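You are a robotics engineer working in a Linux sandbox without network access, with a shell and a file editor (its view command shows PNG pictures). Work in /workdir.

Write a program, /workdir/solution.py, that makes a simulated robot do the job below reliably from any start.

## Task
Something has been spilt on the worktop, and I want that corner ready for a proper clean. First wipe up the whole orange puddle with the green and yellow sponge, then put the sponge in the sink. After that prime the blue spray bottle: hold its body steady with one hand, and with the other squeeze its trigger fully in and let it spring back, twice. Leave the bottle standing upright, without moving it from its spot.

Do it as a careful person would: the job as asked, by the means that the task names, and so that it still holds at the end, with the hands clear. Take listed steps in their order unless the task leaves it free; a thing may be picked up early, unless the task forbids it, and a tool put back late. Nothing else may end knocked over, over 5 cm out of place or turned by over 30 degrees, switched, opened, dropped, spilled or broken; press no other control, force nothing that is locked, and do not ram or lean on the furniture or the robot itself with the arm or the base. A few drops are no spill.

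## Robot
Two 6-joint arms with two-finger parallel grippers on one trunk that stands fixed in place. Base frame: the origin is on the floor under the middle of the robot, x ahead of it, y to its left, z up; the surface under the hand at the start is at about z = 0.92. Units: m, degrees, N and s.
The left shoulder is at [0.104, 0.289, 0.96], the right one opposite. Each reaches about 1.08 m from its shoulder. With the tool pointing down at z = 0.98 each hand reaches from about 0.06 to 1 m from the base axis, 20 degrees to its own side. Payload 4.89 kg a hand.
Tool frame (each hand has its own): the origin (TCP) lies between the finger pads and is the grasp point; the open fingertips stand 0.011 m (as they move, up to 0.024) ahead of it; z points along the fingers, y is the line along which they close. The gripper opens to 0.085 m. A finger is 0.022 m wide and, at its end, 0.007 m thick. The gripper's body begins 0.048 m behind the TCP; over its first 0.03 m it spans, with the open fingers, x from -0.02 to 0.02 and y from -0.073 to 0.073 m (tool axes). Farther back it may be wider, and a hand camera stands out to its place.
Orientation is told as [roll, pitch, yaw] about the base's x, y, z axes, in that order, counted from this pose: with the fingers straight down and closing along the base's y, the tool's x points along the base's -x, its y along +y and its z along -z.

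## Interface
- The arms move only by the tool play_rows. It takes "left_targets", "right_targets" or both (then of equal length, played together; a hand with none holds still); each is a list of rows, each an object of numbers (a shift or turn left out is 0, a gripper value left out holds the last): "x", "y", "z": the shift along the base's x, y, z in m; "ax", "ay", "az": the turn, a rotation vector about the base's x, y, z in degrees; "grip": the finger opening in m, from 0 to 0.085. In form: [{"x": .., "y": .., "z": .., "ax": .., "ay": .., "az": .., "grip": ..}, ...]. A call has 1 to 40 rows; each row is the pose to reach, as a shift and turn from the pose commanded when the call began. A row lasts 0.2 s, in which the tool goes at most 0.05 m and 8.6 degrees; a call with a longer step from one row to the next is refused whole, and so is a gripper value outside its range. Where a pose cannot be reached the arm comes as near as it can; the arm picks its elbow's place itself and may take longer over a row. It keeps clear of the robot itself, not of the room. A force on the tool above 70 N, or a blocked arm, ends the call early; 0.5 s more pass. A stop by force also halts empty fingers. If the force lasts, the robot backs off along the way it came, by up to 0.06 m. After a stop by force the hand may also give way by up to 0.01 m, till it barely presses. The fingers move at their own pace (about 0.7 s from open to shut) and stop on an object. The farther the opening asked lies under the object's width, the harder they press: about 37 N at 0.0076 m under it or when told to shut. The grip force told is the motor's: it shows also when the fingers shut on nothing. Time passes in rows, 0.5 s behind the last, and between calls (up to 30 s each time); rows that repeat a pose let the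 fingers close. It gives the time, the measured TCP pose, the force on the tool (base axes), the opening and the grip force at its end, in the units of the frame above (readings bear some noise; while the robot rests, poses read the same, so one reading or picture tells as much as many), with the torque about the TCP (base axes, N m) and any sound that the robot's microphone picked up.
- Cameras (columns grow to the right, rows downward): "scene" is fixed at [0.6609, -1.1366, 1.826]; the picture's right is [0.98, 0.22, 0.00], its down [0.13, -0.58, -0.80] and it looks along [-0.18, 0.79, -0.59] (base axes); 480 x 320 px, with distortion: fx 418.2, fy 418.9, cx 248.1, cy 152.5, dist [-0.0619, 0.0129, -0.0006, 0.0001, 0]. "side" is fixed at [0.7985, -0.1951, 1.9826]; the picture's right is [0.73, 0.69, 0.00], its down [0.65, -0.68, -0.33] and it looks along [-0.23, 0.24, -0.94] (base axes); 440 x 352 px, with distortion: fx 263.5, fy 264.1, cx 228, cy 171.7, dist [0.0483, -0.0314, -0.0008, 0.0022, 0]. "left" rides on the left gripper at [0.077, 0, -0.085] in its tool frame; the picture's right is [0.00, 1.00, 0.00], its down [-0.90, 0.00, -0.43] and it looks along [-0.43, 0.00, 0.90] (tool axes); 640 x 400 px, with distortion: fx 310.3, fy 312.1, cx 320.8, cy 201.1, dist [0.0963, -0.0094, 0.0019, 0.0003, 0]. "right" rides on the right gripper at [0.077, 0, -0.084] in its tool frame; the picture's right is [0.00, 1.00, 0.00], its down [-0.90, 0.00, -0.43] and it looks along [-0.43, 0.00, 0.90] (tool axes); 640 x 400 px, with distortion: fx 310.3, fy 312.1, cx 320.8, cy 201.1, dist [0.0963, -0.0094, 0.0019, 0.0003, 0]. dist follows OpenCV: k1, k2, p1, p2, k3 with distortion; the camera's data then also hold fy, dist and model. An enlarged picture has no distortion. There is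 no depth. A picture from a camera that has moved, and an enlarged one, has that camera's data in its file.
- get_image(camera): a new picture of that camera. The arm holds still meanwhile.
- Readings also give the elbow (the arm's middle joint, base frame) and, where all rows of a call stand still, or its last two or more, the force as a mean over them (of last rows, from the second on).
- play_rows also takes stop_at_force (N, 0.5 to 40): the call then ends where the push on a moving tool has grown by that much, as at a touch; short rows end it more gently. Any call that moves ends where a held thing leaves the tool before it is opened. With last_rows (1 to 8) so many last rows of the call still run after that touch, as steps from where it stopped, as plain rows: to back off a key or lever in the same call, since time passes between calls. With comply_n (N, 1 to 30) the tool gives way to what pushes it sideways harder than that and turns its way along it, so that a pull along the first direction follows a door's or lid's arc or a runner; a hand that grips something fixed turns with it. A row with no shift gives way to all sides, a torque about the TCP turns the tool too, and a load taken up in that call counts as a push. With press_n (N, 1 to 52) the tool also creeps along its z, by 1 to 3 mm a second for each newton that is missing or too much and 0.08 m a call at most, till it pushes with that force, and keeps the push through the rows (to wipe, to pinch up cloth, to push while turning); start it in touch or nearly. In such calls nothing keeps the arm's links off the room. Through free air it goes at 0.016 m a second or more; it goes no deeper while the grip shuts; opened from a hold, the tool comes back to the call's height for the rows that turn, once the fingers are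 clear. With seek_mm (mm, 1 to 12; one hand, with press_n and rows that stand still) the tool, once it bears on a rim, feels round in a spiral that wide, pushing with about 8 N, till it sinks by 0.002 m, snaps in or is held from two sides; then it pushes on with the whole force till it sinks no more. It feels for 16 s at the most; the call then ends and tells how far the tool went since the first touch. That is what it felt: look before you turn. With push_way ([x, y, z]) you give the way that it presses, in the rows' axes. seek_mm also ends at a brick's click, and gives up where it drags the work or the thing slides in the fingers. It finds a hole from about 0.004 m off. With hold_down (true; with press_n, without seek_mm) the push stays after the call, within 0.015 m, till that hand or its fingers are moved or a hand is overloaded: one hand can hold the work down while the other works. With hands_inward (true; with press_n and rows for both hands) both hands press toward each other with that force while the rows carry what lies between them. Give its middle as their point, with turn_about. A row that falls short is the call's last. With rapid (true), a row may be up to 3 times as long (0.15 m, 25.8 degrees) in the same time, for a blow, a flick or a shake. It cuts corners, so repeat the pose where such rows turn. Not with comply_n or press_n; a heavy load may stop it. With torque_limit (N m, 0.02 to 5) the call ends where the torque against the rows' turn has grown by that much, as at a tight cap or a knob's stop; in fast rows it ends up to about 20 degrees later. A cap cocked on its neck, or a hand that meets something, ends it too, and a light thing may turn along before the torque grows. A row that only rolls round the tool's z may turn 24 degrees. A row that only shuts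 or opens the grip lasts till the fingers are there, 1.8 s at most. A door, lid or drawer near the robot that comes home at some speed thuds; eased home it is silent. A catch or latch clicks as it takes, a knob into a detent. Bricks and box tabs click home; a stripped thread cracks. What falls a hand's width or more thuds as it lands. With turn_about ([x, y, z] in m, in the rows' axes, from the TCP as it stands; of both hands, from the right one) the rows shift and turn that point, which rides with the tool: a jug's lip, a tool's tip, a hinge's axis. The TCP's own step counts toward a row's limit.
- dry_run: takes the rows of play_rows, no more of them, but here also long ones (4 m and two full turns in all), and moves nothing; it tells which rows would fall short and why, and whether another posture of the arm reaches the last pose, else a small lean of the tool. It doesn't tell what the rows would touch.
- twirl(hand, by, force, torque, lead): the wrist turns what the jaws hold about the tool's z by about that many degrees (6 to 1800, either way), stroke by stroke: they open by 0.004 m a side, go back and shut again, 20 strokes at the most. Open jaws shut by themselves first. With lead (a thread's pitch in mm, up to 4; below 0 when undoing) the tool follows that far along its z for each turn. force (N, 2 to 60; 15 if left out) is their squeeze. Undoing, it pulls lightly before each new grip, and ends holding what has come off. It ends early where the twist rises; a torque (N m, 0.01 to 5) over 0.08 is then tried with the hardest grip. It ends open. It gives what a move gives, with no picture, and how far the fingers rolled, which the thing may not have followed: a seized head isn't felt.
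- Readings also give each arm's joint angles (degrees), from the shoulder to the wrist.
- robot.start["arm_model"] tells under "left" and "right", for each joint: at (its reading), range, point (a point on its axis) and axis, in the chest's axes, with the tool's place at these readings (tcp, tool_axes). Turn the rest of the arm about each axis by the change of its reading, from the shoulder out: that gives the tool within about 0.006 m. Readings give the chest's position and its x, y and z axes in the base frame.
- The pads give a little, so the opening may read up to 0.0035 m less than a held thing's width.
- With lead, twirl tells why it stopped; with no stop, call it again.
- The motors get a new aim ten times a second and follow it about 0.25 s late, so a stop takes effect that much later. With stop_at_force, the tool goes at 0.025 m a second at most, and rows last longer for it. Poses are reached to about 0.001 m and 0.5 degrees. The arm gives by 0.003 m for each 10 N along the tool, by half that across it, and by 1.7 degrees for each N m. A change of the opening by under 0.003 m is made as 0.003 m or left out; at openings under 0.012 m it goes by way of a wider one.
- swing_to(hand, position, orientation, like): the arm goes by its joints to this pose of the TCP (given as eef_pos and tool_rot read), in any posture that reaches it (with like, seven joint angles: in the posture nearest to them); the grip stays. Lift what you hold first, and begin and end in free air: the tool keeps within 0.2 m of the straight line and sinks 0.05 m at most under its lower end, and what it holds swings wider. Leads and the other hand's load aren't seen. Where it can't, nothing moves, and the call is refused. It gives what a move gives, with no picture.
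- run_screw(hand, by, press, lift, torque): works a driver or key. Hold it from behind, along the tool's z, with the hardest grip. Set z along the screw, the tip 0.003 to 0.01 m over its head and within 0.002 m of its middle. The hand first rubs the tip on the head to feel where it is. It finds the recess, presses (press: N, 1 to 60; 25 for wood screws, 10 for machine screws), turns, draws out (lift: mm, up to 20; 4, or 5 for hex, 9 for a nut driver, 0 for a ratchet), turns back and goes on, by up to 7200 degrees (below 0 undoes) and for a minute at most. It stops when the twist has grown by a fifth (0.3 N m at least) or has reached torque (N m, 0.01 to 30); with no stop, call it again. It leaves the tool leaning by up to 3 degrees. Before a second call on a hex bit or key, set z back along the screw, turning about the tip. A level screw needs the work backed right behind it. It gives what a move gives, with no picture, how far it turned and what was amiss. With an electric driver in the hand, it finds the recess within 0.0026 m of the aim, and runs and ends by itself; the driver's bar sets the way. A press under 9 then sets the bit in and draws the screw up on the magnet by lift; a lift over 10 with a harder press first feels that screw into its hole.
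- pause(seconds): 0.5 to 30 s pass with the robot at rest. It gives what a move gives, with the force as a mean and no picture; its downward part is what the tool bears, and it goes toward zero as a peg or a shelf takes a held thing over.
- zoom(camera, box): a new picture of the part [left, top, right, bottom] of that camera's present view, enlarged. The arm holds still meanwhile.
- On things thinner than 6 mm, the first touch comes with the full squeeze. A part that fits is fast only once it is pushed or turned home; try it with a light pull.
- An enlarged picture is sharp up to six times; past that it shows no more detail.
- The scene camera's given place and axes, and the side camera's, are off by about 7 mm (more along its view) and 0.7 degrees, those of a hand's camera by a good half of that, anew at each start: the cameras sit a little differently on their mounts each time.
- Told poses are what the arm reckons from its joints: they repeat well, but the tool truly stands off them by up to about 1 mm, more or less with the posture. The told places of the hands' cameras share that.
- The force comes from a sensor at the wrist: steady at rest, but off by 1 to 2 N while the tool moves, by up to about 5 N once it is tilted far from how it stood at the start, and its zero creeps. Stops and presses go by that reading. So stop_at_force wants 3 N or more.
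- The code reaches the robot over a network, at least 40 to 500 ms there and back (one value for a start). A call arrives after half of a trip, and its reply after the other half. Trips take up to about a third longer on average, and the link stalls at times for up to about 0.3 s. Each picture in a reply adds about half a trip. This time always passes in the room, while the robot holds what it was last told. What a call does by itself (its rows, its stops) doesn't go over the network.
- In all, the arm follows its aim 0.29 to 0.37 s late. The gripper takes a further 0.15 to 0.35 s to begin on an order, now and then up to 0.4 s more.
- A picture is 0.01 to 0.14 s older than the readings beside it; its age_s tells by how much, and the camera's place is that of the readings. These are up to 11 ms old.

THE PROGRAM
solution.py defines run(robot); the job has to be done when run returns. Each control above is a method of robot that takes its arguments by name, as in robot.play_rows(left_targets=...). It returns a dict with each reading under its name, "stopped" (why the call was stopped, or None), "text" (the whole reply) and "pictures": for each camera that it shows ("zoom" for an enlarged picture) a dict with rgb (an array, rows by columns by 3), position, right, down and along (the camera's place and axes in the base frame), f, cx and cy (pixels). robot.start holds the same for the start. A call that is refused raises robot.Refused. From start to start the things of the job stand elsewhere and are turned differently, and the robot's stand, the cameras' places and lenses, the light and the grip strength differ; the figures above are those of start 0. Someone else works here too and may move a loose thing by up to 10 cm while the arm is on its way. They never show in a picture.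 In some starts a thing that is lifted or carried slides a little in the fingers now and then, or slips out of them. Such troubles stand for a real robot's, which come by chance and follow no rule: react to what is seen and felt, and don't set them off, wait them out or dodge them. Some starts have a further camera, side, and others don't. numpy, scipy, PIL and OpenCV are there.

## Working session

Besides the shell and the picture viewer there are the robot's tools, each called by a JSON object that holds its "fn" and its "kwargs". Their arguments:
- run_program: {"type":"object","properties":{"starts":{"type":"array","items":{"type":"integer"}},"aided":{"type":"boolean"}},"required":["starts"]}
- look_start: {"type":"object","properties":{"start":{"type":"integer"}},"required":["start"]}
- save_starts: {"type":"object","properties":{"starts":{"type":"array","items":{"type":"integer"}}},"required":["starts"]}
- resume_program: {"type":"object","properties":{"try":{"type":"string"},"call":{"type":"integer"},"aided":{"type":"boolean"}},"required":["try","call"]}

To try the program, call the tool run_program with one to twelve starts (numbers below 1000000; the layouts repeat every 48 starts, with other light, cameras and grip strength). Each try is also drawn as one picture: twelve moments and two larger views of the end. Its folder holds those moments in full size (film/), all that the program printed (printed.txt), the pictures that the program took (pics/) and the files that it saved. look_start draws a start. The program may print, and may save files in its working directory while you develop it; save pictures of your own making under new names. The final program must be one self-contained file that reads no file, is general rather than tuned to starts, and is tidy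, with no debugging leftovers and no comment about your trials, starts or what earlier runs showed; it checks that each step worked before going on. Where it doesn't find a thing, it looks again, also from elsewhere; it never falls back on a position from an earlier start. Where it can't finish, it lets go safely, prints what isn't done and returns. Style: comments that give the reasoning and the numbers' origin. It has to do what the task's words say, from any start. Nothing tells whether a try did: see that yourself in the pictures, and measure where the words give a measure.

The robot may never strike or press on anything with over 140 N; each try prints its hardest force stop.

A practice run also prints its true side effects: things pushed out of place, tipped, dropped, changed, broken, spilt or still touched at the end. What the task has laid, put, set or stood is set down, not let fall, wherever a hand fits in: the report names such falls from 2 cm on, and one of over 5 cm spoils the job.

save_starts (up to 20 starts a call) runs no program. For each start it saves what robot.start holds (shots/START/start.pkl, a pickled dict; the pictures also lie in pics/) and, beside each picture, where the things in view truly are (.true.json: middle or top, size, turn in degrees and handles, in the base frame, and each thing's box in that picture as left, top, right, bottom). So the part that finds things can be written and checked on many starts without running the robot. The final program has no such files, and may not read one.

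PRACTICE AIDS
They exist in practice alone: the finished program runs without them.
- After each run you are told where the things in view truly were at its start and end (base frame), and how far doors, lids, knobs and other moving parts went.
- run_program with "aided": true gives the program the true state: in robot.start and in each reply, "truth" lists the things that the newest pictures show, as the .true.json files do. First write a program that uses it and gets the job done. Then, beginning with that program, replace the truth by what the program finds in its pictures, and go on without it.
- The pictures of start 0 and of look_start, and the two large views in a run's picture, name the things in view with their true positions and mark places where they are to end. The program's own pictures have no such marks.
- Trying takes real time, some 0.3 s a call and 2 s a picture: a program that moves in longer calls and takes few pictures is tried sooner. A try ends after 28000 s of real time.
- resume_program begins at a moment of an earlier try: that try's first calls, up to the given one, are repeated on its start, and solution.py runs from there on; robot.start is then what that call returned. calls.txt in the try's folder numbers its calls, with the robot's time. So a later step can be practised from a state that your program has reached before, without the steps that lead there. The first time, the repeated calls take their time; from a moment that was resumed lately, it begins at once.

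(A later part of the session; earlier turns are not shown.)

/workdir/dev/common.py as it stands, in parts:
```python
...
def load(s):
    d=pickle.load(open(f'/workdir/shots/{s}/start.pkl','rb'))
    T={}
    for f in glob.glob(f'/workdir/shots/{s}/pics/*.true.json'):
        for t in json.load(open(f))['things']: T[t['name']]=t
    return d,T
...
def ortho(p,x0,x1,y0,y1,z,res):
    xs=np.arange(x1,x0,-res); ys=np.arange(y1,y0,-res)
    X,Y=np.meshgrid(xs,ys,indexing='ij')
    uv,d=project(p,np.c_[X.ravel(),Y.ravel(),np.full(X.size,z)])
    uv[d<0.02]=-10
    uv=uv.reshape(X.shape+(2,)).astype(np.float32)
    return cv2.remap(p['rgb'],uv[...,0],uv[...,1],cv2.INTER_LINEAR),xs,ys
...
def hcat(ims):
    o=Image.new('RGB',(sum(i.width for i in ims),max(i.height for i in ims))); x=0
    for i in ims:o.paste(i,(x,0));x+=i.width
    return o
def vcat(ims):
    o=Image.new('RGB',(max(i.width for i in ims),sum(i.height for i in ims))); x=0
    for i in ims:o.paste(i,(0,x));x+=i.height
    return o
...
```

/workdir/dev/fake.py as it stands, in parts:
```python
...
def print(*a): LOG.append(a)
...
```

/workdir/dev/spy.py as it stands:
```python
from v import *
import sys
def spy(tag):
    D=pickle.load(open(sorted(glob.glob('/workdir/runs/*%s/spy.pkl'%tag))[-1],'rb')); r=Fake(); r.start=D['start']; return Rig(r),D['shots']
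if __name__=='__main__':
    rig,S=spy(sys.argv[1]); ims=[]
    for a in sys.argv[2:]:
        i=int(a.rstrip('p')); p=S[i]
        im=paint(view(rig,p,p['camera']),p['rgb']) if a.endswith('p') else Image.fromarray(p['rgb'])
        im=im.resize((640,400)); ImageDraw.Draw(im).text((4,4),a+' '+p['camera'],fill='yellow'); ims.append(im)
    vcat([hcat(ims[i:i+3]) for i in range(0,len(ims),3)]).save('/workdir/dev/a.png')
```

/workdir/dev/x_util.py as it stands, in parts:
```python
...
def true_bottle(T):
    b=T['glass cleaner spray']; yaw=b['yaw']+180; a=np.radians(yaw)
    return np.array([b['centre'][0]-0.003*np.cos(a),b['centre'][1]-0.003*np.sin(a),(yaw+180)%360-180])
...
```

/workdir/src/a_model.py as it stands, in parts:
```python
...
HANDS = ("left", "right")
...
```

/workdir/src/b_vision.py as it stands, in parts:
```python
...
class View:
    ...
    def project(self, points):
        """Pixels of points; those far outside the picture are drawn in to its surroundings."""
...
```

```bash
cd /workdir && sed -n 381,720p src/d_job.py; cat dev/x_log.py dev/x_trouble.py dev/all.sh
```

```text
        against the cameras' error; then look whether anything is left."""
        rig, spill = self.rig, self.scout.spill
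        due = spill.orange | spill.unseen(rig.bottle)
        if due.any():
            worth = np.where(due, 1.0, 0.1 * spill.around(due, 0.012))
            middle = spill.cells[due].mean(axis=0)
            lanes = self.free_lanes(middle, self.GAPS[self.rounds])
            for _ in range(6):
                stroke = self.best_stroke(lanes, middle, worth)
                if stroke is None:
                    break
                (first, last), passed = stroke
                self.scout.watch_bottle()
                rig.travel("left", raised(first, self.LIFT))
                rig.travel("right", self.scout.lookout())
                self.scout.watch_bottle()
                rig.line("left", raised(first, 0.004))
                there = between(first, last, 0.012)
                rig.play("left", [first] * 2 + there + there[::-1], press_n=self.PRESS, push_way=[0, 0, -1])
                self.lift()
                worth[passed], spill.orange[passed] = 0, False
        self.inspect()
        self.rounds += 1
        self.clean = not spill.orange.any() and spill.unseen(rig.bottle).sum() < 0.02 * spill.site.sum()
        self.wiped = self.clean or self.rounds == len(self.GAPS)

    def inspect(self):
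        """Look at the puddle's site anew, past the sponge and the bottle."""
        rig, spill = self.rig, self.scout.spill
        spill.forget()
        for count in range(4):
            view = rig.look("left")
            spill.take_in(view, rig.bottle)
            spill.tidy()
            unseen = spill.cells[spill.unseen(rig.bottle)]
            if len(unseen) < 0.005 * spill.site.sum() or count == 3:
                break
            now, options = rig.pose("left"), []
            for turn in (0, -45, 45, -90, 90):
                for side in range(0, 360, 30):
                    for reach in (0.11, 0.15, 0.19):
                        foot = unseen.mean(axis=0) + reach * heading(side) + 0.12 * UP
                        pose = self.resting(foot, self.azimuth() + turn)
                        if foot[0] > rig.sink[0] + FRONT_EDGE + 0.10 and rig.room_for("left", [pose]) > rig.BERTH:
                            planned = view.carried(now, pose).behind(bottle_pieces(rig.bottle), 2)
                            options.append((planned.sample(planned.free, unseen)[1].mean() - abs(turn) / 900, pose))
            gain, pose = max(options, key=lambda option: option[0], default=(0, None))
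            if gain < 0.1:
                break
            rig.travel("left", pose)

    def choose_bed(self):
        """The hand's pose with the sponge on the sink's floor, or None where the arm has too little room."""
        rig, options = self.rig, [(-1.0, None)]
        for spot in plane(-0.08, 0.081, -0.16, 0.161, 0.04).reshape(-1, 3)[:, :2]:
            for azimuth in range(0, 360, 20):
                pose = self.resting(np.r_[rig.sink + spot, BASIN_FLOOR], azimuth)
                room = self.room(self.hand, pose, self.DEPTH + 0.03)
                if room > 0.02:
                    way = np.linalg.norm(pose[0][:2] - rig.pose(self.hand)[0][:2])
                    options.append((min(room, 0.04) - 5e-5 * rig.effort(self.hand, pose) - 0.04 * way, pose))
        return max(options, key=lambda option: option[0])[1]

    def stow(self, bed):
        self.bring_down(bed, self.DEPTH)
        if not self.scout.sponge_in_sink():
            raise Surprise("the sponge is not seen in the sink")
        self.stowed = True


# ------------------------------------------------------------------ priming
def hold_pose(bottle, end, dip, depth, height):
    """The hand on the body's flat sides, from behind (end 0) or from the front
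    (180), with the TCP depth short of the bottle's axis."""
    azimuth = bottle[2] + end
    return np.r_[bottle[:2], TOP + height] - depth * heading(azimuth), aim(azimuth, dip)


def pinch_pose(bottle, side, skew, dip, pressed=False):
    """The hand from one side, one finger before the trigger and one behind the
    collar, so that the squeeze does not push the bottle. The pads' upper edges
    pass 0.005 m under the head. The TCP is midway between the collar's back
    (-0.0155) and the trigger's front (0.047, or 0.035 once it is in)."""
    azimuth, slope = bottle[2] + side + skew, np.radians(dip)
    deeper = 0.02 * abs(np.sin(np.radians(skew)))
    height = 0.220 - 0.011 / np.cos(slope) - (0.012 + deeper) * np.tan(slope)
    middle = (0.0095 if pressed else 0.0155) * heading(bottle[2])
    return np.r_[bottle[:2], TOP + height] + middle + deeper * heading(azimuth), aim(azimuth, dip)


class Primer:
    """Both hands' work on the bottle."""
    STANDOFF = 0.12     # where a hand waits and looks: its fingertips are 0.06 m or more from the bottle
    # Ways to hold and to pinch, each with what it is liked less than the best, in m of gap.
    HOLDS = [((end, dip, depth, height), 1.2 * (depth - 0.022) + 1e-4 * abs(dip - 30) + 0.5 * (0.085 - height))
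             for end in (0, 180) for dip in (24, 30, 40, 50, 60) for depth in (0.022, 0.032, 0.042)
             for height in (0.085, 0.065, 0.045)]
    PINCHES = [((side, skew, dip), 6e-4 * abs(skew) + 2e-4 * abs(dip - 20))
               for side in (-90, 90) for skew in (0, -10, 10, -20, 20) for dip in (10, 20, 30, 40)]

    def __init__(self, rig, scout):
        self.rig, self.scout = rig, scout
        self.close = []     # the hands at the bottle, in the order of their coming
        self.squeezes = 0
        self.spot = None    # the bottle's pose when a hand first took hold of it
        self.done = False

    def reachable(self, hand, bottle, ways, pose_of):
        """The ways that a hand has room for at a bottle so placed: what each
        scores, the way, and the arm's balls there and at the standoff."""
        rig, found = copy.copy(self.rig), []
        rig.bottle = bottle
        for way, dislike in ways:
            pose = pose_of(bottle, *way)
            q = rig.postures(hand, [backed(pose, distance) for distance in (0, 0.04, self.STANDOFF)])
            if q is not None:
                room = rig.clearance(hand, q, OPEN, close=("bottle",), alone=True).min()
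                if room > 0.018:
                    found.append((min(room, 0.04) - dislike, way, rig.balls(hand, q, OPEN)))
        return sorted(found, key=lambda entry: -entry[0])

    def plan(self, bottle):
        """The holding hand, its way to hold and the other's way to pinch, or None."""
        options = []
        for holder in HANDS:
            holds = self.reachable(holder, bottle, self.HOLDS, hold_pose)
            pinches = self.reachable(OTHER[holder], bottle, self.PINCHES, pinch_pose) if holds else []
            for hold_score, hold, held in holds:
                for pinch_score, pinch, pinched in pinches:
                    # The holder goes in while the other waits, and then holds while that goes in.
                    gap = gap_between((held[0][[2, 1, 0, 0, 0]],) + held[1:],
                                      (pinched[0][[2, 2, 2, 1, 0]],) + pinched[1:]).min()
                    if gap > 0.012:
                        options.append((hold_score + pinch_score + min(gap, 0.04), holder, hold, pinch))
        return max(options, key=lambda option: option[0])[1:] if options else None

    def follow(self, hands, turn=8.0):
        """Correct the bottle's pose from close by."""
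        rig = self.rig
        bottle = follow_bottle([rig.look(hand) for hand in hands], rig.bottle, turn)
        if not stands_at(bottle, rig.bottle, 0.02, 20):
            raise Surprise("the bottle is not where it was")
        rig.bottle = bottle

    def hold(self, hand, way):
        """From the standoff, take the body; the other hand's camera looks on."""
        rig = self.rig
        self.close.append(hand)
        rig.line(hand, backed(hold_pose(rig.bottle, *way), 0.075), step=0.01)
        self.follow(HANDS)
        rig.line(hand, hold_pose(rig.bottle, *way), step=0.008)
        rig.grip(hand, 0.045)       # 0.011 m under the body's thickness: the full grip
        if not self.holding(hand):
            rig.rest(0.6)
            if not self.holding(hand):
                raise Surprise("the hand did not get hold of the bottle")
        if self.spot is None:
            self.spot = rig.bottle.copy()
        # The flat pads have turned the bottle in line with the hand.
        rig.bottle[2] = bearing(rig.pose(hand)[1][:, 1]) - 90 - way[0]

    def holding(self, hand):
        return 0.047 < self.rig.gap(hand) < 0.062 and self.rig.squeeze(hand) > 8

    def pump(self, hand, way):
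        """One squeeze and its release, counted once the trigger was felt fully in."""
        rig = self.rig
        rig.line(hand, pinch_pose(rig.bottle, *way), grip=0.068)
        rig.line(hand, pinch_pose(rig.bottle, *way, pressed=True), grip=0.035)
        rig.rest(0.8)
        # At its stop the trigger's front is 0.052 m from the collar's back (at rest
        # 0.062, the collar alone 0.031), and its spring alone takes up to 13 N.
        gap, force = rig.gap(hand), rig.squeeze(hand)
        angle = trigger_angle(rig.look(hand, bare=True), rig.bottle)
        fully_in = 0.042 < gap < 0.056 and force > 10 and (angle is None or angle > 0.75 * STROKE)
        held = self.holding(OTHER[hand])
        note("pump", gap, force, angle, held, rig.gap(OTHER[hand]), rig.squeeze(OTHER[hand]))
        rig.line(hand, pinch_pose(rig.bottle, *way), grip=OPEN)
        rig.rest(1.0)
        if not (fully_in and held):
            raise Surprise("the trigger did not go fully in" if held else "the hold on the bottle gave way")
        self.squeezes += 1
        angle = trigger_angle(rig.look(hand, bare=True), rig.bottle)
        note("released", angle)
        if angle is not None and angle > 0.5 * STROKE:
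            raise Trouble("the trigger did not spring back")

    def withdraw(self):
        """Open the hands at the bottle and draw them straight back, the holding one last."""
        rig = self.rig
        while self.close:
            hand = self.close.pop()
            if rig.gap(hand) < OPEN - 0.003:
                rig.grip(hand, OPEN)
            way = between(rig.pose(hand), backed(rig.pose(hand), self.STANDOFF), 0.012)[1:]
            while len(way) > 5 and rig.postures(hand, way) is None:
                way.pop()
            rig.play(hand, way)

    def prime(self, holder, hold, pinch):
        rig, pincher = self.rig, OTHER[holder]
        poses = {holder: hold_pose(rig.bottle, *hold), pincher: pinch_pose(rig.bottle, *pinch)}
        self.scout.watch_bottle()
        rig.travel("left", backed(poses["left"], self.STANDOFF), OPEN)
        self.follow(HANDS)
        rig.travel("right", backed(poses["right"], self.STANDOFF), OPEN)
        self.follow(HANDS)
        self.hold(holder, hold)
        self.follow([pincher], turn=0)
        self.close.append(pincher)
        rig.line(pincher, backed(pinch_pose(rig.bottle, *pinch), 0.06), step=0.012)
        self.follow([pincher], turn=0)
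        rig.line(pincher, pinch_pose(rig.bottle, *pinch), step=0.008)
        while self.squeezes < 2:
            self.pump(pincher, pinch)
        self.withdraw()

    def way_to_turn(self, target):
        """The left hand's best way to hold the bottle both as it stands and at the target, or None."""
        ends = [{way: score for score, way, _ in self.reachable("left", bottle, self.HOLDS, hold_pose)}
                for bottle in (self.rig.bottle, target)]
        return max(sorted(ends[0].keys() & ends[1].keys()), key=lambda way: min(end[way] for end in ends), default=None)

    def workable_pose(self):
        """For a bottle that the two hands cannot both get at as it stands: the least
        turn on its spot that helps. Only where the right arm is too short even so is
        it also drawn nearer, by so little that its foot still covers the spot's middle."""
        rig = self.rig
        spot = rig.bottle if self.spot is None else self.spot
        nearer = np.r_[unit(rig.arms["right"].base[:2] - spot[:2]), 0]
        fittings = FITTINGS + np.r_[rig.sink, 0]
        for shift in (0, 0.01, 0.02, 0.03, 0.04):
            for turn in sorted(range(-90, 91, 15), key=abs):
                target = spot + shift * nearer + (0, 0, turn)
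                body = np.vstack([bottle_pieces(spot + share * (target - spot))[0][1] for share in (0.5, 1)])
                # It has to work also if the bottle ends 0.004 m and 4 degrees off.
                if (box_distance(body[:, None], fittings[:, 0], fittings[:, 1]).min() > 0.005
                        and all(self.plan(target - 0.004 * nearer + (0, 0, off)) for off in (-4, 4))
                        and self.way_to_turn(target)):
                    return target
        raise Trouble("the two hands cannot both reach the bottle on its spot")

    def turn_to(self, target):
        """Turn the bottle with the left hand. Raised by about what the arm
        gives under its weight, it glides on the worktop and does not tip."""
        rig, way = self.rig, self.way_to_turn(target)
        if way is None:
            raise Trouble("the left hand has no room to turn the bottle")
        rig.travel("right", self.scout.lookout())
        rig.travel("left", backed(hold_pose(rig.bottle, *way), self.STANDOFF), OPEN)
        self.follow(HANDS)
        self.hold("left", way)
        path = [hold_pose(rig.bottle + share * wrap(target - rig.bottle), *way) for share in np.linspace(0, 1, 25)]
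        rig.play("left", [raised(pose, 0.0015) for pose in path] + path[-1:] * 2)
        rig.bottle = target.copy()
        self.withdraw()
        self.follow(HANDS)

    def work(self):
        """Go on from where the work stands till the bottle is primed and the hands are away."""
        rig = self.rig
        self.scout.survey()
        if self.squeezes < 2:
            if self.plan(rig.bottle) is None:
                self.turn_to(self.workable_pose())
                self.scout.survey()
            plan = self.plan(rig.bottle)
            note("plan", plan)
            if plan is None:
                raise Surprise("the two hands cannot both reach the bottle")
            self.prime(*plan)
            self.follow(HANDS)
            note("moved", rig.bottle - self.spot)
        if not stands_at(rig.bottle, self.spot, 0.008, 10):     # twice the cameras' error
            self.turn_to(self.spot)
            note("put back", rig.bottle - self.spot)
            if not stands_at(rig.bottle, self.spot, 0.012, 15):
                raise Surprise("the bottle is off its spot")
        self.done = True
        rig.travel("right", self.scout.lookout())
        rig.travel("left", self.scout.overhead(0.66))


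# ------------------------------------------------------------------ the job
def persist(work, recover, attempts):
    """Do the work; after each surprise, recover and take it up again."""
    for _ in range(attempts):
        try:
            return work()
        except Surprise as surprise:
            print(f"Looking again: {surprise}.")
            recover()
    raise Trouble("too much went wrong in a row")


def run(robot):
    rig = Rig(robot)
    scout = Scout(rig)
    wiper, primer = Wiper(rig, scout), Primer(rig, scout)
    try:
        scout.find_sink()
        try:
            persist(wiper.work, wiper.recover, 8)
        except Trouble as trouble:
            if wiper.held or not (wiper.wiped and scout.sponge_in_sink()):
                raise
            print(f"The sponge slipped into the sink and stays as it fell: {trouble}.")
            wiper.stowed = True
        persist(primer.work, primer.withdraw, 5)
    except (Trouble, robot.Refused) as trouble:
        print(f"Stopping: {trouble}.")
        try:
            primer.withdraw()
            if wiper.held:
                wiper.set_down()
        except (Trouble, robot.Refused) as trouble:
            print(f"Could not draw back: {trouble}.")
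    steps = {"wipe up the whole puddle": wiper.clean, "put the sponge in the sink": wiper.stowed,
             "prime the bottle and leave it on its spot": primer.done}
    undone = [step for step, done in steps.items() if not done]
    print("Not done: " + "; ".join(undone) + "." if undone else "All done.")


import pickle, sys, time
def note(*a):
    with open('log.txt','a') as f: print(*[np.round(x,4).tolist() if isinstance(x,(np.ndarray,float)) else x for x in a],file=f)
class Spy:
    def __init__(s,r): s.r=r; s.start=r.start; s.Refused=r.Refused; s.last={}; s.reading=r.start; s.shots=[]; s.truth(r.start)
    def truth(s,r):
        for t in r.get('truth') or []:
            if t['name']=='sponge':
                c=np.array(t['corners'])[:,:2]; e=sorted([c[1]-c[0],c[3]-c[0],c[2]-c[0]],key=np.linalg.norm); v=(t['centre'],round(wrap(bearing(e[1]),180)),t['top_z'])
            elif t['name']=='glass cleaner spray':
                y=t['yaw']+180; v=((np.array(t['centre'])-0.003*heading(y)).round(3).tolist(),wrap(y),t['tilt'])
            elif 'trigger' in t['name']: v=t['now']
            else: continue
            if s.last.get(t['name'])!=v: note('        TRUE',t['name'],v); s.last[t['name']]=v
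    def who(s):
        f=sys._getframe(2); n=[]
        while f and len(n)<3:
            if f.f_code.co_name not in('play','<lambda>','<listcomp>','<genexpr>'): n.append(f.f_code.co_name)
            f=f.f_back
        return '<'.join(n)
    def tell(s,r,hs,w):
        s.reading=r
        for h in hs: note('%6.1f'%r['t'],w,h,r[h+'_eef_pos'],r[h+'_tool_rot'],'F',r[h+'_ft_force'],'gap',r[h+'_finger_gap'],r[h+'_gripper_force'],r['stopped'] or '',*[(k,r[k]) for k in r if 'sound' in k])
        return r
    def play_rows(s,**k): return s.tell(s.r.play_rows(**k),[h for h in HANDS if h+'_targets' in k],s.who())
    def pause(s,**k): return s.tell(s.r.pause(**k),HANDS,s.who())
    def get_image(s,camera):
        r=s.r.get_image(camera=camera); note('    pic',len(s.shots),camera,s.who()); s.truth(r)
        p=dict(r['pictures'][camera]); p.update(camera=camera,truth=r.get('truth'),reading={k:v for k,v in s.reading.items() if k not in('pictures','truth')}); s.shots.append(p)
        return r
def _spy(name,show):
    f=globals()[name]
    def g(*a,**k):
        r=f(*a,**k); note('        '+name,None if r is None else show(r)); return r
    globals()[name]=g
for _n in ('find_sink','find_bottle','follow_bottle','mounting_error'): _spy(_n,lambda r:np.round(r,4).tolist())
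_spy('find_sponge',lambda r:(r.foot.round(4).tolist(),round(wrap(r.yaw,180)),r.size.tolist()))
_tidy=Spill.tidy
def _t(s): _tidy(s); note('        spill mm2',4*int(s.orange.sum()),'site',4*int(s.site.sum()),'unseen',4*int((s.site&~s.seen).sum()))
Spill.tidy=_t
_run=run
def run(robot):
    s=Spy(robot)
    try: _run(s)
    finally: pickle.dump({'start':robot.start,'shots':s.shots},open('spy.pkl','wb'))


# dev only: stage drops and stale beliefs to exercise the recovery code
class St: drops={'wipe_round':1,'stow':2}; stale=None; surveys=0; fake=set()
_pr=Spy.play_rows
def _play(s,**k):
    w=s.who(); f=sys._getframe(1); names=[]
    while f: names.append(f.f_code.co_name); f=f.f_back
    rows=k.get('left_targets')
    if 'travel' in names: St.stale=None
    if rows and 'travel' in names and s.reading['left_gripper_force']>1.5:
        for key in St.drops:
            if key in names and 'inspect' not in names and St.drops[key]>0 and len(rows)>6:
                St.drops[key]-=1; n=len(rows) if key=='stow' and St.drops[key]==0 else max(2,int(len(rows)*0.35))
                g=s.reading['left_finger_gap']; s.r.play_rows(left_targets=rows[:n]); s.r.play_rows(left_targets=[{'grip':0.085},{},{},{},{}])
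                r=dict(s.r.play_rows(left_targets=[{'grip':0.04},{},{},{},{}])); r['stopped']='staged drop'
                return s.tell(r,['left'],'DROP '+key)
    return s.tell(s.r.play_rows(**k),[h for h in HANDS if h+'_targets' in k],w)
Spy.play_rows=_play
_survey=Scout.survey
def _sv(s,sponge=False,spill=False):
    _survey(s,sponge,spill); St.surveys+=1; g=np.random.default_rng(int(1e4*s.rig.robot.start['left_eef_pos'][0])+St.surveys)
    d=g.uniform(0.05,0.1)*heading(g.uniform(0,360))
    if St.surveys==1: s.sponge.foot+=d; note('STALE sponge',d)
    elif not sponge and not spill and 'b' not in St.fake:
        St.fake.add('b'); d[2]=g.uniform(-25,25); s.rig.bottle=s.rig.bottle+d; s.watched=s.watched+d; note('STALE bottle',d)
        wb=s.watch_bottle
        def once(): s.watch_bottle=wb
        s.watch_bottle=once
Scout.survey=_sv
#!/bin/bash
cd /workdir/dev; export OMP_NUM_THREADS=1; L=$(python3 -c "from common import *; print(*starts())"); A=$(echo $L | cut -d' ' -f1-24); B=$(echo $L | cut -d' ' -f25-)
timeout 560 python3 fake.py $1 $A > f0a.txt 2>&1 & timeout 560 python3 fake.py $1 $B > f0b.txt 2>&1; wait
cat f0a.txt f0b.txt | sed "s/ | All done.//; s/left0.0% //; s/far0.000 //; s/ | put back.*/ back/; s/ | $1 | / /; s/pics[0-9]* //; s/strokes/s/; s/cpu[0-9]* //; s/ | plan / /; s/0.022, 0.085/./; s/[(),']//g" | sed "s, | , ,g" | cut -c1-190
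```

```bash
cd /workdir && ls runs | tail -22; ls runs/017_start964; cat dev/t15.py; cd dev && OMP_NUM_THREADS=1 python3 t15.py 017_start964 017_start1501 017_start2033 017_start7369 017_start12702 017_start66014 017_start215349 017_start748668
```

```text
014_start74
014_start75
014_start76
014_start77
014_start78
014_start80
015_start2
015_start31
015_start34
015_start36
016_start25
016_start33
016_start36
016_start45
017_start12702
017_start1501
017_start2033
017_start215349
017_start66014
017_start7369
017_start748668
017_start964
calls.txt
film
film.png
log.txt
pics
printed.txt
solution.py
spy.pkl
from spy import *
import sys
ims=[]
for tag in sys.argv[1:]:
    rig,S=spy(tag); d,T0=load(int(tag.split('start')[1])%48); sink=np.array(T0['sink']['top'][:2]); c=sink+(-0.161,0.634)
    H=[p for p in S if p['camera']=='left' and p['reading']['left_eef_pos'][2]>1.33 and p['reading']['left_eef_pos'][1]>sink[1]+0.6]
    col=[]
    for p in (H[0],H[-1]):
        a=ortho(p,c[0]-0.09,c[0]+0.09,c[1]-0.09,c[1]+0.09,0.92,0.001)[0][:180,:180]; col.append(Image.fromarray((255*(a/255.)**0.7).astype(np.uint8)))
    l=np.log(cv2.GaussianBlur(a.astype(np.float32),(0,0),1.5)+6); r=l[...,0]-l[...,1]; r-=np.median(r)
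    col.append(Image.fromarray(np.clip(128+r*640,0,255).astype(np.uint8)).convert('RGB')); ImageDraw.Draw(col[0]).text((2,2),tag,fill='yellow'); ims.append(vcat(col))
vcat([hcat(ims[i:i+8]) for i in range(0,len(ims),8)]).save('a.png')
```

View /workdir/dev/a.png

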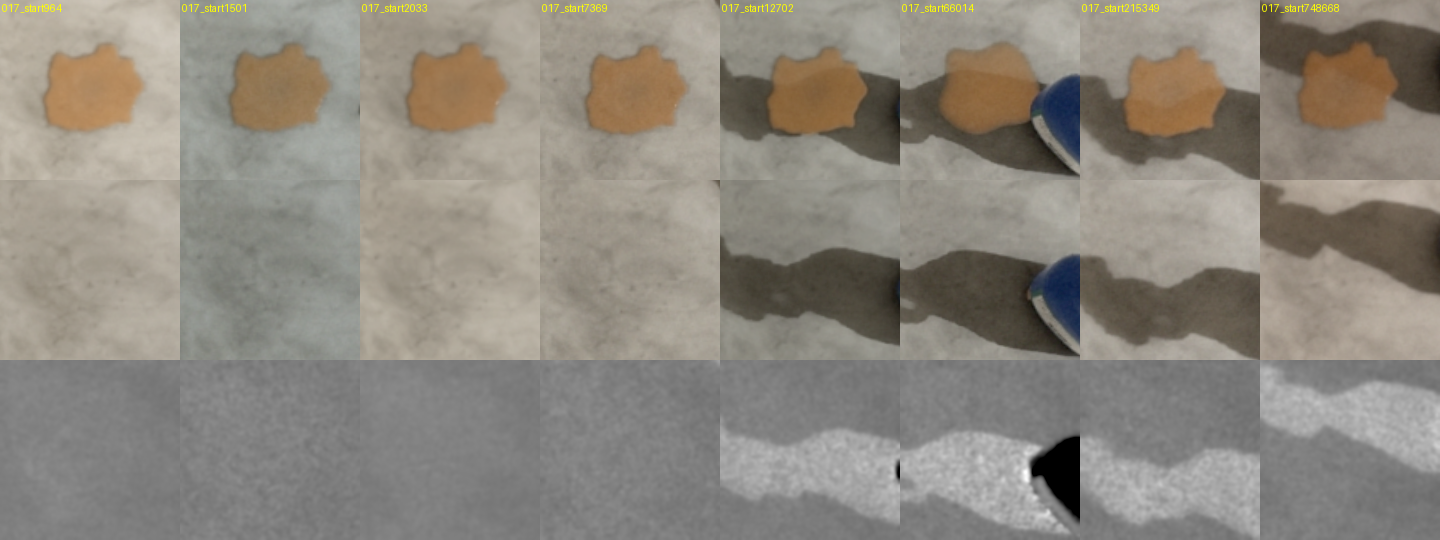

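View /workdir/runs/017_start964/film.png

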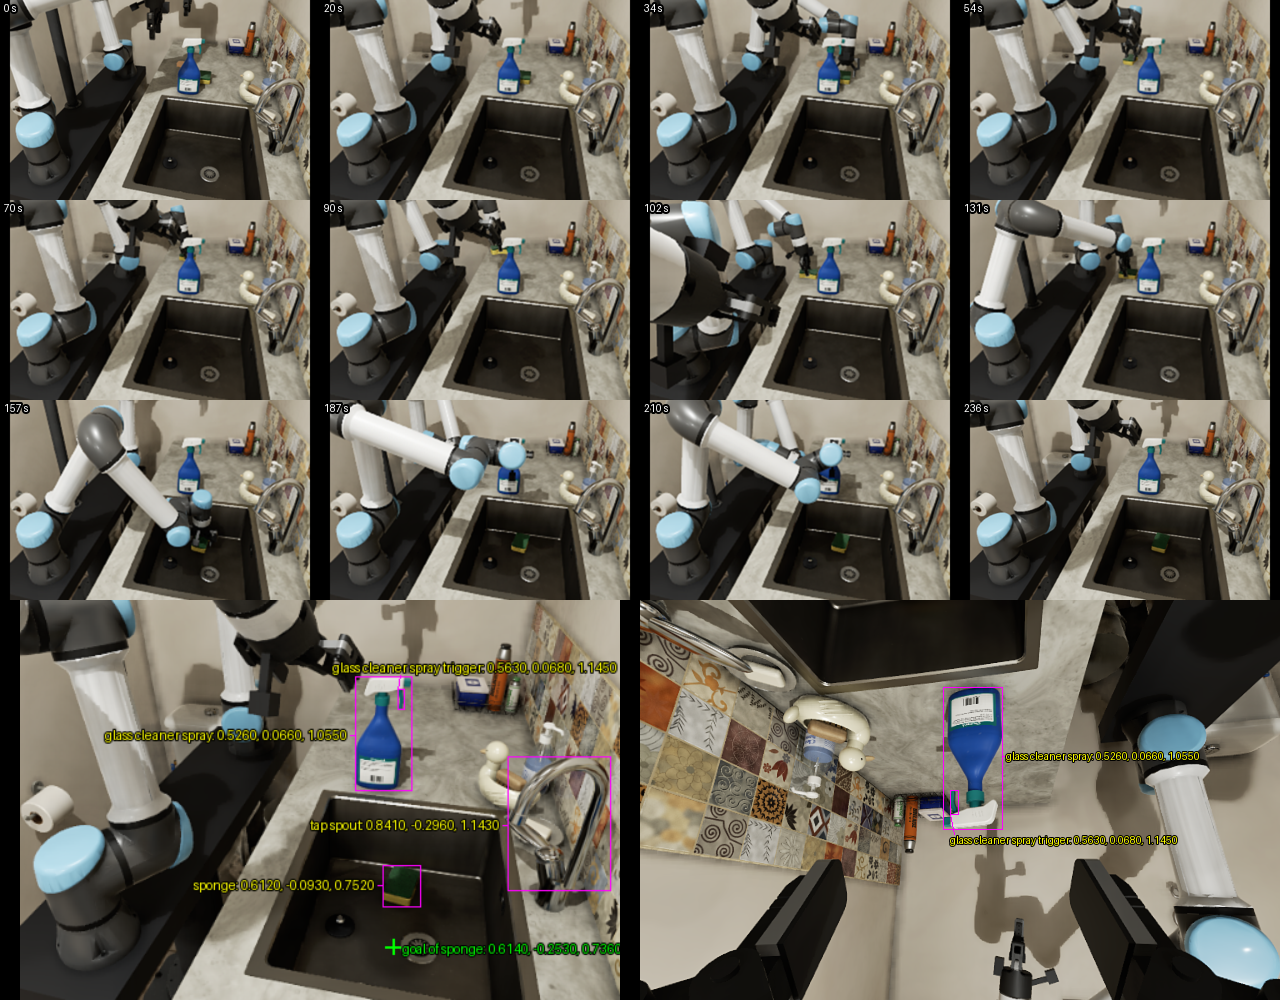

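```bash
cd /workdir && cat dev/spy.py dev/common.py | head -80; grep -n "spill\|TRUE" runs/017_start66014/log.txt | head -40; cat runs/017_start66014/printed.txt
```

```text
from v import *
import sys
def spy(tag):
    D=pickle.load(open(sorted(glob.glob('/workdir/runs/*%s/spy.pkl'%tag))[-1],'rb')); r=Fake(); r.start=D['start']; return Rig(r),D['shots']
if __name__=='__main__':
    rig,S=spy(sys.argv[1]); ims=[]
    for a in sys.argv[2:]:
        i=int(a.rstrip('p')); p=S[i]
        im=paint(view(rig,p,p['camera']),p['rgb']) if a.endswith('p') else Image.fromarray(p['rgb'])
        im=im.resize((640,400)); ImageDraw.Draw(im).text((4,4),a+' '+p['camera'],fill='yellow'); ims.append(im)
    vcat([hcat(ims[i:i+3]) for i in range(0,len(ims),3)]).save('/workdir/dev/a.png')
import pickle, json, glob, os, numpy as np
def load(s):
    d=pickle.load(open(f'/workdir/shots/{s}/start.pkl','rb'))
    T={}
    for f in glob.glob(f'/workdir/shots/{s}/pics/*.true.json'):
        for t in json.load(open(f))['things']: T[t['name']]=t
    return d,T
def starts():
    return sorted(int(x) for x in os.listdir('/workdir/shots') if os.path.exists(f'/workdir/shots/{x}/start.pkl'))
import cv2
def project(p,P):
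    P=np.asarray(P,float).reshape(-1,3)-p['position']
    x=P@p['right'];y=P@p['down'];z=P@p['along']
    x=x/z;y=y/z
    d=p.get('dist')
    if d is not None:
        k1,k2,p1,p2,k3=d; r2=x*x+y*y; g=1+k1*r2+k2*r2*r2+k3*r2**3
        x,y=x*g+2*p1*x*y+p2*(r2+2*x*x), y*g+p1*(r2+2*y*y)+2*p2*x*y
    return np.c_[p['f']*x+p['cx'],p.get('fy',p['f'])*y+p['cy']],z
def ortho(p,x0,x1,y0,y1,z,res):
    xs=np.arange(x1,x0,-res); ys=np.arange(y1,y0,-res)
    X,Y=np.meshgrid(xs,ys,indexing='ij')
    uv,d=project(p,np.c_[X.ravel(),Y.ravel(),np.full(X.size,z)])
    uv[d<0.02]=-10
    uv=uv.reshape(X.shape+(2,)).astype(np.float32)
    return cv2.remap(p['rgb'],uv[...,0],uv[...,1],cv2.INTER_LINEAR),xs,ys
from PIL import Image, ImageDraw
def rectify(p,O,U,V,u0,u1,v0,v1,res,grid=0.01,lab=0.02):
    us=np.arange(u0,u1,res); vs=np.arange(v1,v0,-res)
    UU,VV=np.meshgrid(us,vs)
    P=np.array(O)+UU[...,None]*np.array(U)+VV[...,None]*np.array(V)
    uv,d=project(p,P); uv=uv.reshape(UU.shape+(2,)).astype(np.float32)
    a=cv2.remap(p['rgb'],uv[...,0],uv[...,1],cv2.INTER_CUBIC)
    a=(255*(a/255.)**0.7).astype(np.uint8)
    im=Image.fromarray(a); D=ImageDraw.Draw(im,'RGBA')
    for u in np.arange(np.ceil(u0/grid),u1/grid)*grid:
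        x=(u-u0)/res; D.line([(x,0),(x,im.height)],fill=(255,255,0,60))
        if abs(u/lab-round(u/lab))<1e-3: D.text((x+1,0),'%d'%round(u*1000),fill='red')
    for v in np.arange(np.ceil(v0/grid),v1/grid)*grid:
        y=(v1-v)/res; D.line([(0,y),(im.width,y)],fill=(255,255,0,60))
        if abs(v/lab-round(v/lab))<1e-3: D.text((0,y),'%d'%round(v*1000),fill='red')
    return im
def hcat(ims):
    o=Image.new('RGB',(sum(i.width for i in ims),max(i.height for i in ims))); x=0
    for i in ims:o.paste(i,(x,0));x+=i.width
    return o
def vcat(ims):
    o=Image.new('RGB',(max(i.width for i in ims),sum(i.height for i in ims))); x=0
    for i in ims:o.paste(i,(0,x));x+=i.height
    return o
def ray(p,u,v):
    K=np.array([[p['f'],0,p['cx']],[0,p.get('fy',p['f']),p['cy']],[0,0,1]])
    x,y=cv2.undistortPoints(np.array([[[u,v]]],float),K,p.get('dist',np.zeros(5)))[0,0]
    d=x*p['right']+y*p['down']+p['along']; return np.array(p['position']),d/np.linalg.norm(d)
def tri(rays):
    A=sum(np.eye(3)-np.outer(d,d) for o,d in rays); b=sum((np.eye(3)-np.outer(d,d))@o for o,d in rays)
    return np.linalg.solve(A,b)
def hit(r,ax,val):
    o,d=r; return o+d*(val-o[ax])/d[ax]
def true_bottle(T):
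    b=T['glass cleaner spray']; yaw=b['yaw']+180; a=np.radians(yaw)
    return np.array([b['centre'][0]-0.003*np.cos(a),b['centre'][1]-0.003*np.sin(a),(yaw+180)%360-180])
1:        TRUE sponge ([0.4, 0.181, 0.936], 8, 0.952)
2:        TRUE glass cleaner spray ([0.358, 0.395, 1.055], -136.0, 0)
3:        TRUE glass cleaner spray trigger -0.0
21:        spill mm2 7052 site 14656 unseen 984
40:        TRUE sponge ([0.506, 0.146, 0.936], 0, 0.952)
60:        TRUE sponge ([0.384, 0.573, 0.982], 17, 1.002)
66:        TRUE sponge ([0.384, 0.574, 0.985], 17, 1.005)
70:        TRUE sponge ([0.456, 0.565, 0.982], 2, 1.002)
76:        TRUE sponge ([0.455, 0.564, 0.985], 2, 1.005)
81:        TRUE sponge ([0.432, 0.515, 0.982], -75, 1.002)
90:        TRUE sponge ([0.486, 0.469, 0.982], 75, 1.002)
96:        TRUE sponge ([0.486, 0.469, 0.984], 76, 1.004)
101:        TRUE sponge ([0.416, 0.516, 0.982], 17, 1.002)
107:        TRUE sponge ([0.415, 0.515, 0.985], 17, 1.005)
112:        TRUE sponge ([0.449, 0.494, 0.982], -90, 1.002)
118:        TRUE sponge ([0.448, 0.494, 0.982], -90, 1.003)
119:        spill mm2 164 site 14928 unseen 6260
122:        TRUE sponge ([0.537, 0.463, 1.047], -89, 1.067)
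123:        spill mm2 656 site 15272 unseen 964
128:        TRUE sponge ([0.437, 0.493, 0.982], -90, 1.002)
134:        TRUE sponge ([0.437, 0.492, 0.981], -90, 1.002)
138:        TRUE sponge ([0.463, 0.457, 0.982], 60, 1.003)
144:        TRUE sponge ([0.464, 0.457, 0.984], 60, 1.004)
145:        spill mm2 0 site 15272 unseen 4640
148:        TRUE sponge ([0.535, 0.449, 1.046], 60, 1.067)
149:        spill mm2 64 site 15276 unseen 1300
152:        TRUE sponge ([0.527, 0.417, 1.047], 60, 1.067)
153:        spill mm2 100 site 15280 unseen 1016
158:        TRUE sponge ([0.46, 0.455, 0.981], 60, 1.002)
164:        TRUE sponge ([0.459, 0.455, 0.983], 60, 1.003)
169:        TRUE sponge ([0.452, 0.459, 0.982], 2, 1.002)
175:        TRUE sponge ([0.451, 0.459, 0.984], 1, 1.005)
176:        spill mm2 0 site 15280 unseen 11960
179:        TRUE sponge ([0.492, 0.646, 1.047], 2, 1.068)
180:        spill mm2 0 site 15280 unseen 1028
190:        TRUE sponge ([0.526, 0.003, 0.752], -59, 0.768)
234:        TRUE glass cleaner spray ([0.357, 0.396, 1.055], -136.0, 1)
235:        TRUE glass cleaner spray trigger 20.0
242:        TRUE glass cleaner spray ([0.357, 0.395, 1.055], -136.0, 0)
243:        TRUE glass cleaner spray trigger -0.0
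All done.
```

```bash
cd /workdir && cat dev/fake.py; python3 - <<'E'
import json
print(open('shots/14/pics/000_scene.true.json').read()[:3000] if __import__('os').path.exists('shots/14/pics/000_scene.true.json') else __import__('os').listdir('shots/14'))
E
```

```text
"""Kinematic stand-in for the robot: true places instead of vision; checks planners."""
from common import *
import sys,time
for f in ('a_model','b_vision','c_rig','d_job'): exec(open('/workdir/src/%s.py'%f).read())
LOG=[]
Sponge.__init__.__defaults__=(UP,)
def note(*a): LOG.append(a)
def true_sponge(T):
    c=np.array(T['sponge']['corners'])[:,:2]; e=[c[1]-c[0],c[3]-c[0],c[2]-c[0]]; e.sort(key=np.linalg.norm)
    return np.array(T['sponge']['centre']),wrap(bearing(e[1]),180)
class W: pass
class FakeRobot:
    class Refused(Exception): pass
    def __init__(s,n,seed=0):
        d,T=load(n); s.start=d; s.r={k:v for k,v in d.items() if k!='pictures'}; s.arms={h:Arm(h,d) for h in HANDS}
        s.sink=np.array(T['sink']['top'][:2]); s.bottle=true_bottle(T); c,y=true_sponge(T); s.sponge=Sponge(np.r_[c[:2],TOP],y,SPONGE)
        g=np.random.default_rng(seed*100+n)
        s.centre=s.sink+(-0.161,0.634)
        if seed:
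            for _ in range(1000):
                b=s.bottle+np.r_[g.uniform(0.03,0.1)*heading(g.uniform(0,360))[:2],g.uniform(-30,30)]*(seed%2)
                sp=Sponge(s.sponge.foot+g.uniform(0.03,0.1)*heading(g.uniform(0,360))*(1-seed%2),y+g.uniform(-30,30),SPONGE); P=sp.pieces()[1][1]
                ok=lambda P:(P[:,0]>s.sink[0]-0.29).all() and (P[:,1]>s.sink[1]+0.27).all() and box_distance(P[:,None]-np.r_[s.sink,0],FITTINGS[:,0],FITTINGS[:,1]).min()>0.02
                if ok(P) and ok(bottle_pieces(b)[0][1]) and bottle_distance(P,b).min()>0.02 and bottle_distance(np.r_[s.centre,TOP+0.01],b)>0.05: s.bottle,s.sponge=b,sp; break
        s.cells=Spill(s.sink).cells; s.puddle=(np.linalg.norm((s.cells[...,:2]-s.centre)/(0.044,0.05),axis=-1)<1)&(bottle_distance(s.cells+0.01*UP,s.bottle)>0)
        s.area=s.puddle.sum(); s.held=None; s.t=0; s.pics=0; s.strokes=0; s.minb=1; s.high=0; s.base={h:View(d['pictures'][h]) for h in HANDS}; s.p0={h:s.pose(h) for h in HANDS}; s.hb=None; s.bottle0=s.bottle.copy(); s.far=0
    def pose(s,h): return np.array(s.r[h+'_eef_pos']),Rotation.from_euler('xyz',s.r[h+'_tool_rot'],degrees=True).as_matrix()*[-1,1,-1]
    def pause(s,seconds): s.t+=seconds; return dict(s.r)
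    def play_rows(s,left_targets=None,right_targets=None,**o):
        h='left' if left_targets else 'right'; rows=left_targets or right_targets; assert len(rows)<=40
        p0,R0=s.pose(h); pp,RR=p0,R0; s.t+=0.2*len(rows)+0.7; s.r['stopped']=None; qq=np.array(s.r[h+'_joint angles'])[Arm.MOVING]
        s.strokes+='press_n' in o
        for r in rows:
            p=p0+[r.get(k,0) for k in 'xyz']; R=Rotation.from_rotvec([r.get('a'+k,0) for k in 'xyz'],degrees=True).as_matrix()@R0
            assert np.linalg.norm(p-pp)<0.05 and np.degrees(Rotation.from_matrix(R@RR.T).magnitude())<8.6,'step'
            q=s.arms[h].inverse(p,R)
            if q is None: LOG.append(('!unreachable',h,p.round(2).tolist())); q=qq
            if abs(q-qq).max()>25: LOG.append(('!jump',h,(q-qq).round().tolist()))
            pp,RR,qq=p,R,q; s.r[h+'_eef_pos']=p; s.r[h+'_tool_rot']=Rotation.from_matrix(R*[-1,1,-1]).as_euler('xyz',degrees=True); s.r[h+'_joint angles']=np.insert(q,2,0)
            if 'grip' in r:
                g=r['grip']; s.r[h+'_finger_gap']=g; s.r[h+'_gripper_force']=0
                if g>0.06:
                    if h==getattr(s,'hh',None): s.held=None; s.sponge.foot[2]=TOP if s.sponge.foot[2]>0.85 else BASIN_FLOOR
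                    if s.hb and s.hb[0]==h: s.hb=None
                elif np.linalg.norm(p-s.sponge.foot)<0.05: s.held=((s.sponge.foot-p)@R); s.hh=h; LOG.append((h[0].upper()+str(round(np.degrees(np.arcsin(-R[2,2])))),)); s.r[h+'_gripper_force']=10
                else:
                    s.r[h+'_finger_gap']=0.056 if p[2]<1.07 else 0.052; s.r[h+'_gripper_force']=28
                    if p[2]<1.07: s.hb=(h,(np.r_[s.bottle[:2],TOP]-p)@R,s.bottle[2]-bearing(R[:,1]))
            if s.hb and s.hb[0]==h:
                s.bottle=np.r_[(p+R@s.hb[1])[:2],s.hb[2]+bearing(R[:,1])]; s.far=max(s.far,np.linalg.norm((s.bottle-s.bottle0)[:2]))
            if s.held is not None and h==s.hh:
                s.sponge=Sponge(p+R@s.held,bearing(R[:,1])-90,SPONGE); s.high=max(s.high,s.sponge.foot[2]-TOP)
                if 'press_n' in o: s.puddle&=~(abs(((s.cells-s.sponge.foot)@yawed(s.sponge.yaw))[...,:2])<SPONGE[:2]/2).all(-1)
            C,rad,part=s.arms[h].balls(q,hand_balls(s.r[h+'_finger_gap'])); s.minb=min(s.minb,(bottle_distance(C,s.bottle)-rad)[0][part<FINGER].min())
        return dict(s.r)
def look(self,camera,bare=False):
    R=self.robot; R.pics+=1
    if camera not in HANDS: return R.base['left']
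    v=R.base[camera].carried(R.p0[camera],R.pose(camera))
    centres, radii, _ = zip(*map(self.balls, HANDS))
    v=v.behind_balls(np.hstack(centres)[0], np.hstack(radii) + 0.002)
    return v
Rig.look=look
def take_in(self,view,bottle):
    R=W.R; view=view.behind(bottle_pieces(bottle)+R.sponge.pieces(),1); _,seen=view.sample(view.free,self.cells)
    self.orange|=seen&R.puddle; self.seen|=seen
Spill.take_in=take_in
mounting_error=lambda *a: np.zeros(3)
find_sink=lambda v: W.R.sink
find_bottle=lambda v,s,lead=0: W.R.bottle.copy()
follow_bottle=lambda v,g,turn=8: W.R.bottle.copy()
def find_sponge(v,s,last=None):
    sp=W.R.sponge; return Sponge(np.r_[sp.foot[:2],BASIN_FLOOR if sp.foot[2]<0.8 else TOP],sp.yaw,sp.size)
trigger_angle=lambda v,b: None
_print=print
def print(*a): LOG.append(a)
def trial(n,seed=0):
    LOG.clear(); R=W.R=FakeRobot(n,seed); t=time.time(); run(R)
    L=[l for l in LOG if l[0] not in('pump','released','moved')]
    _print(n,seed,'t%3d pics%d strokes%d left%.1f%% minb%.3f high%.2f far%.3f cpu%.0f'%(R.t,R.pics,R.strokes,100*R.puddle.sum()/R.area,R.minb,R.high,R.far,time.time()-t),*[' '.join(map(str,l)) for l in L[:8]],sep=' | ',flush=True)
if __name__=='__main__':
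    seed=int(sys.argv[1])
    for n in (map(int,sys.argv[2:]) if sys.argv[2:] else starts()): trial(n,seed)
{"time_s": 0.0, "things": [{"name": "sponge", "centre": [0.4, 0.181, 0.936], "corners": [[0.449, 0.158, 0.949], [0.44, 0.217, 0.923], [0.351, 0.204, 0.923], [0.36, 0.145, 0.923]], "top_z": 0.952, "box": [260, 136, 285, 160]}, {"name": "sink", "top": [0.564, -0.152, 0.736], "size": [0.44, 0.34], "yaw": -90.0}, {"name": "glass cleaner spray", "centre": [0.356, 0.393, 1.055], "size": [0.111, 0.058, 0.27], "yaw": 44.0, "tilt": 0, "foot_top_z": [0.92, 1.19], "box": [267, 47, 298, 116]}, {"name": "glass cleaner spray trigger", "centre": [0.329, 0.368, 1.145], "handles": [[0.324, 0.363, 1.14]], "moves": "turns", "axis": [0.69, -0.72, 0.0], "pivot": [0.332, 0.371, 1.168], "now": -0.0, "shut_open": [0.0, 20.0], "box": [272, 56, 278, 69]}, {"name": "tap spout", "centre": [0.791, -0.196, 1.143], "handles": [[0.778, -0.201, 1.21]], "moves": "turns", "axis": [0.0, 0.0, 1.0], "pivot": [0.836, -0.178, 0.92], "now": 0.0, "shut_open": [0.0, -70.0], "box": [334, 239, 416, 300]}, {"name": "tap lever", "centre": [0.791, -0.129, 1.011], "handles": [[0.752, -0.088, 1.023]], "moves": "turns", "axis": [0.72, 0.69, 0.0], "pivot": [0.804, -0.142, 1.004], "now": -0.0, "shut_open": [0.0, 28.0], "box": [353, 229, 385, 281]}, {"name": "deodorant can button", "centre": [0.794, 0.722, 1.134], "handles": [[0.794, 0.722, 1.139]], "moves": "slides", "axis": [0.0, 0.0, -1.0], "now": -0.0, "shut_open": [0.0, 0.003], "box": [422, 46, 432, 53]}, {"name": "tall beaker", "centre": [0.794, -0.5, 0.985], "size": [0.08, 0.08, 0.122], "yaw": -88.0, "tilt": 0, "foot_top_z": [0.924, 1.046]}, {"name": "small tile brush", "centre": [0.727, -0.534, 0.943], "size": [0.055, 0.028, 0.038], "yaw": -80.0, "tilt": 0, "foot_top_z":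 [0.924, 0.962]}]}
```

```bash
cd /workdir/dev && cat > t32.py <<'E'
from spy import *
tag=sys.argv[1]
rig,S=spy(tag); d,T0=load(int(tag.split('start')[1])%48); b=true_bottle(T0); sink=np.array(T0['sink']['top'][:2]); c=sink+(-0.161,0.634)
c=(c+b[:2])/2
ims=[]
for i,p in enumerate(S):
    if p['camera'] not in HANDS: continue
    uv,z=project(p,np.r_[c,0.92])
    if not(0<uv[0,0]<640 and 0<uv[0,1]<400 and 0<z[0]<0.6): continue
    a=ortho(p,c[0]-0.05,c[0]+0.05,c[1]-0.05,c[1]+0.05,0.92,0.0005)[0][:200,:200]; im=Image.fromarray((255*(a/255.)**0.6).astype(np.uint8)); ImageDraw.Draw(im).text((2,2),'%d %s %.2f'%(i,p['camera'],z[0]),fill='yellow'); ims.append(im)
vcat([hcat(ims[i:i+8]) for i in range(0,len(ims),8)]).save('a.png')
E
OMP_NUM_THREADS=1 python3 t32.py 017_start66014
```

```text
(no output)
```

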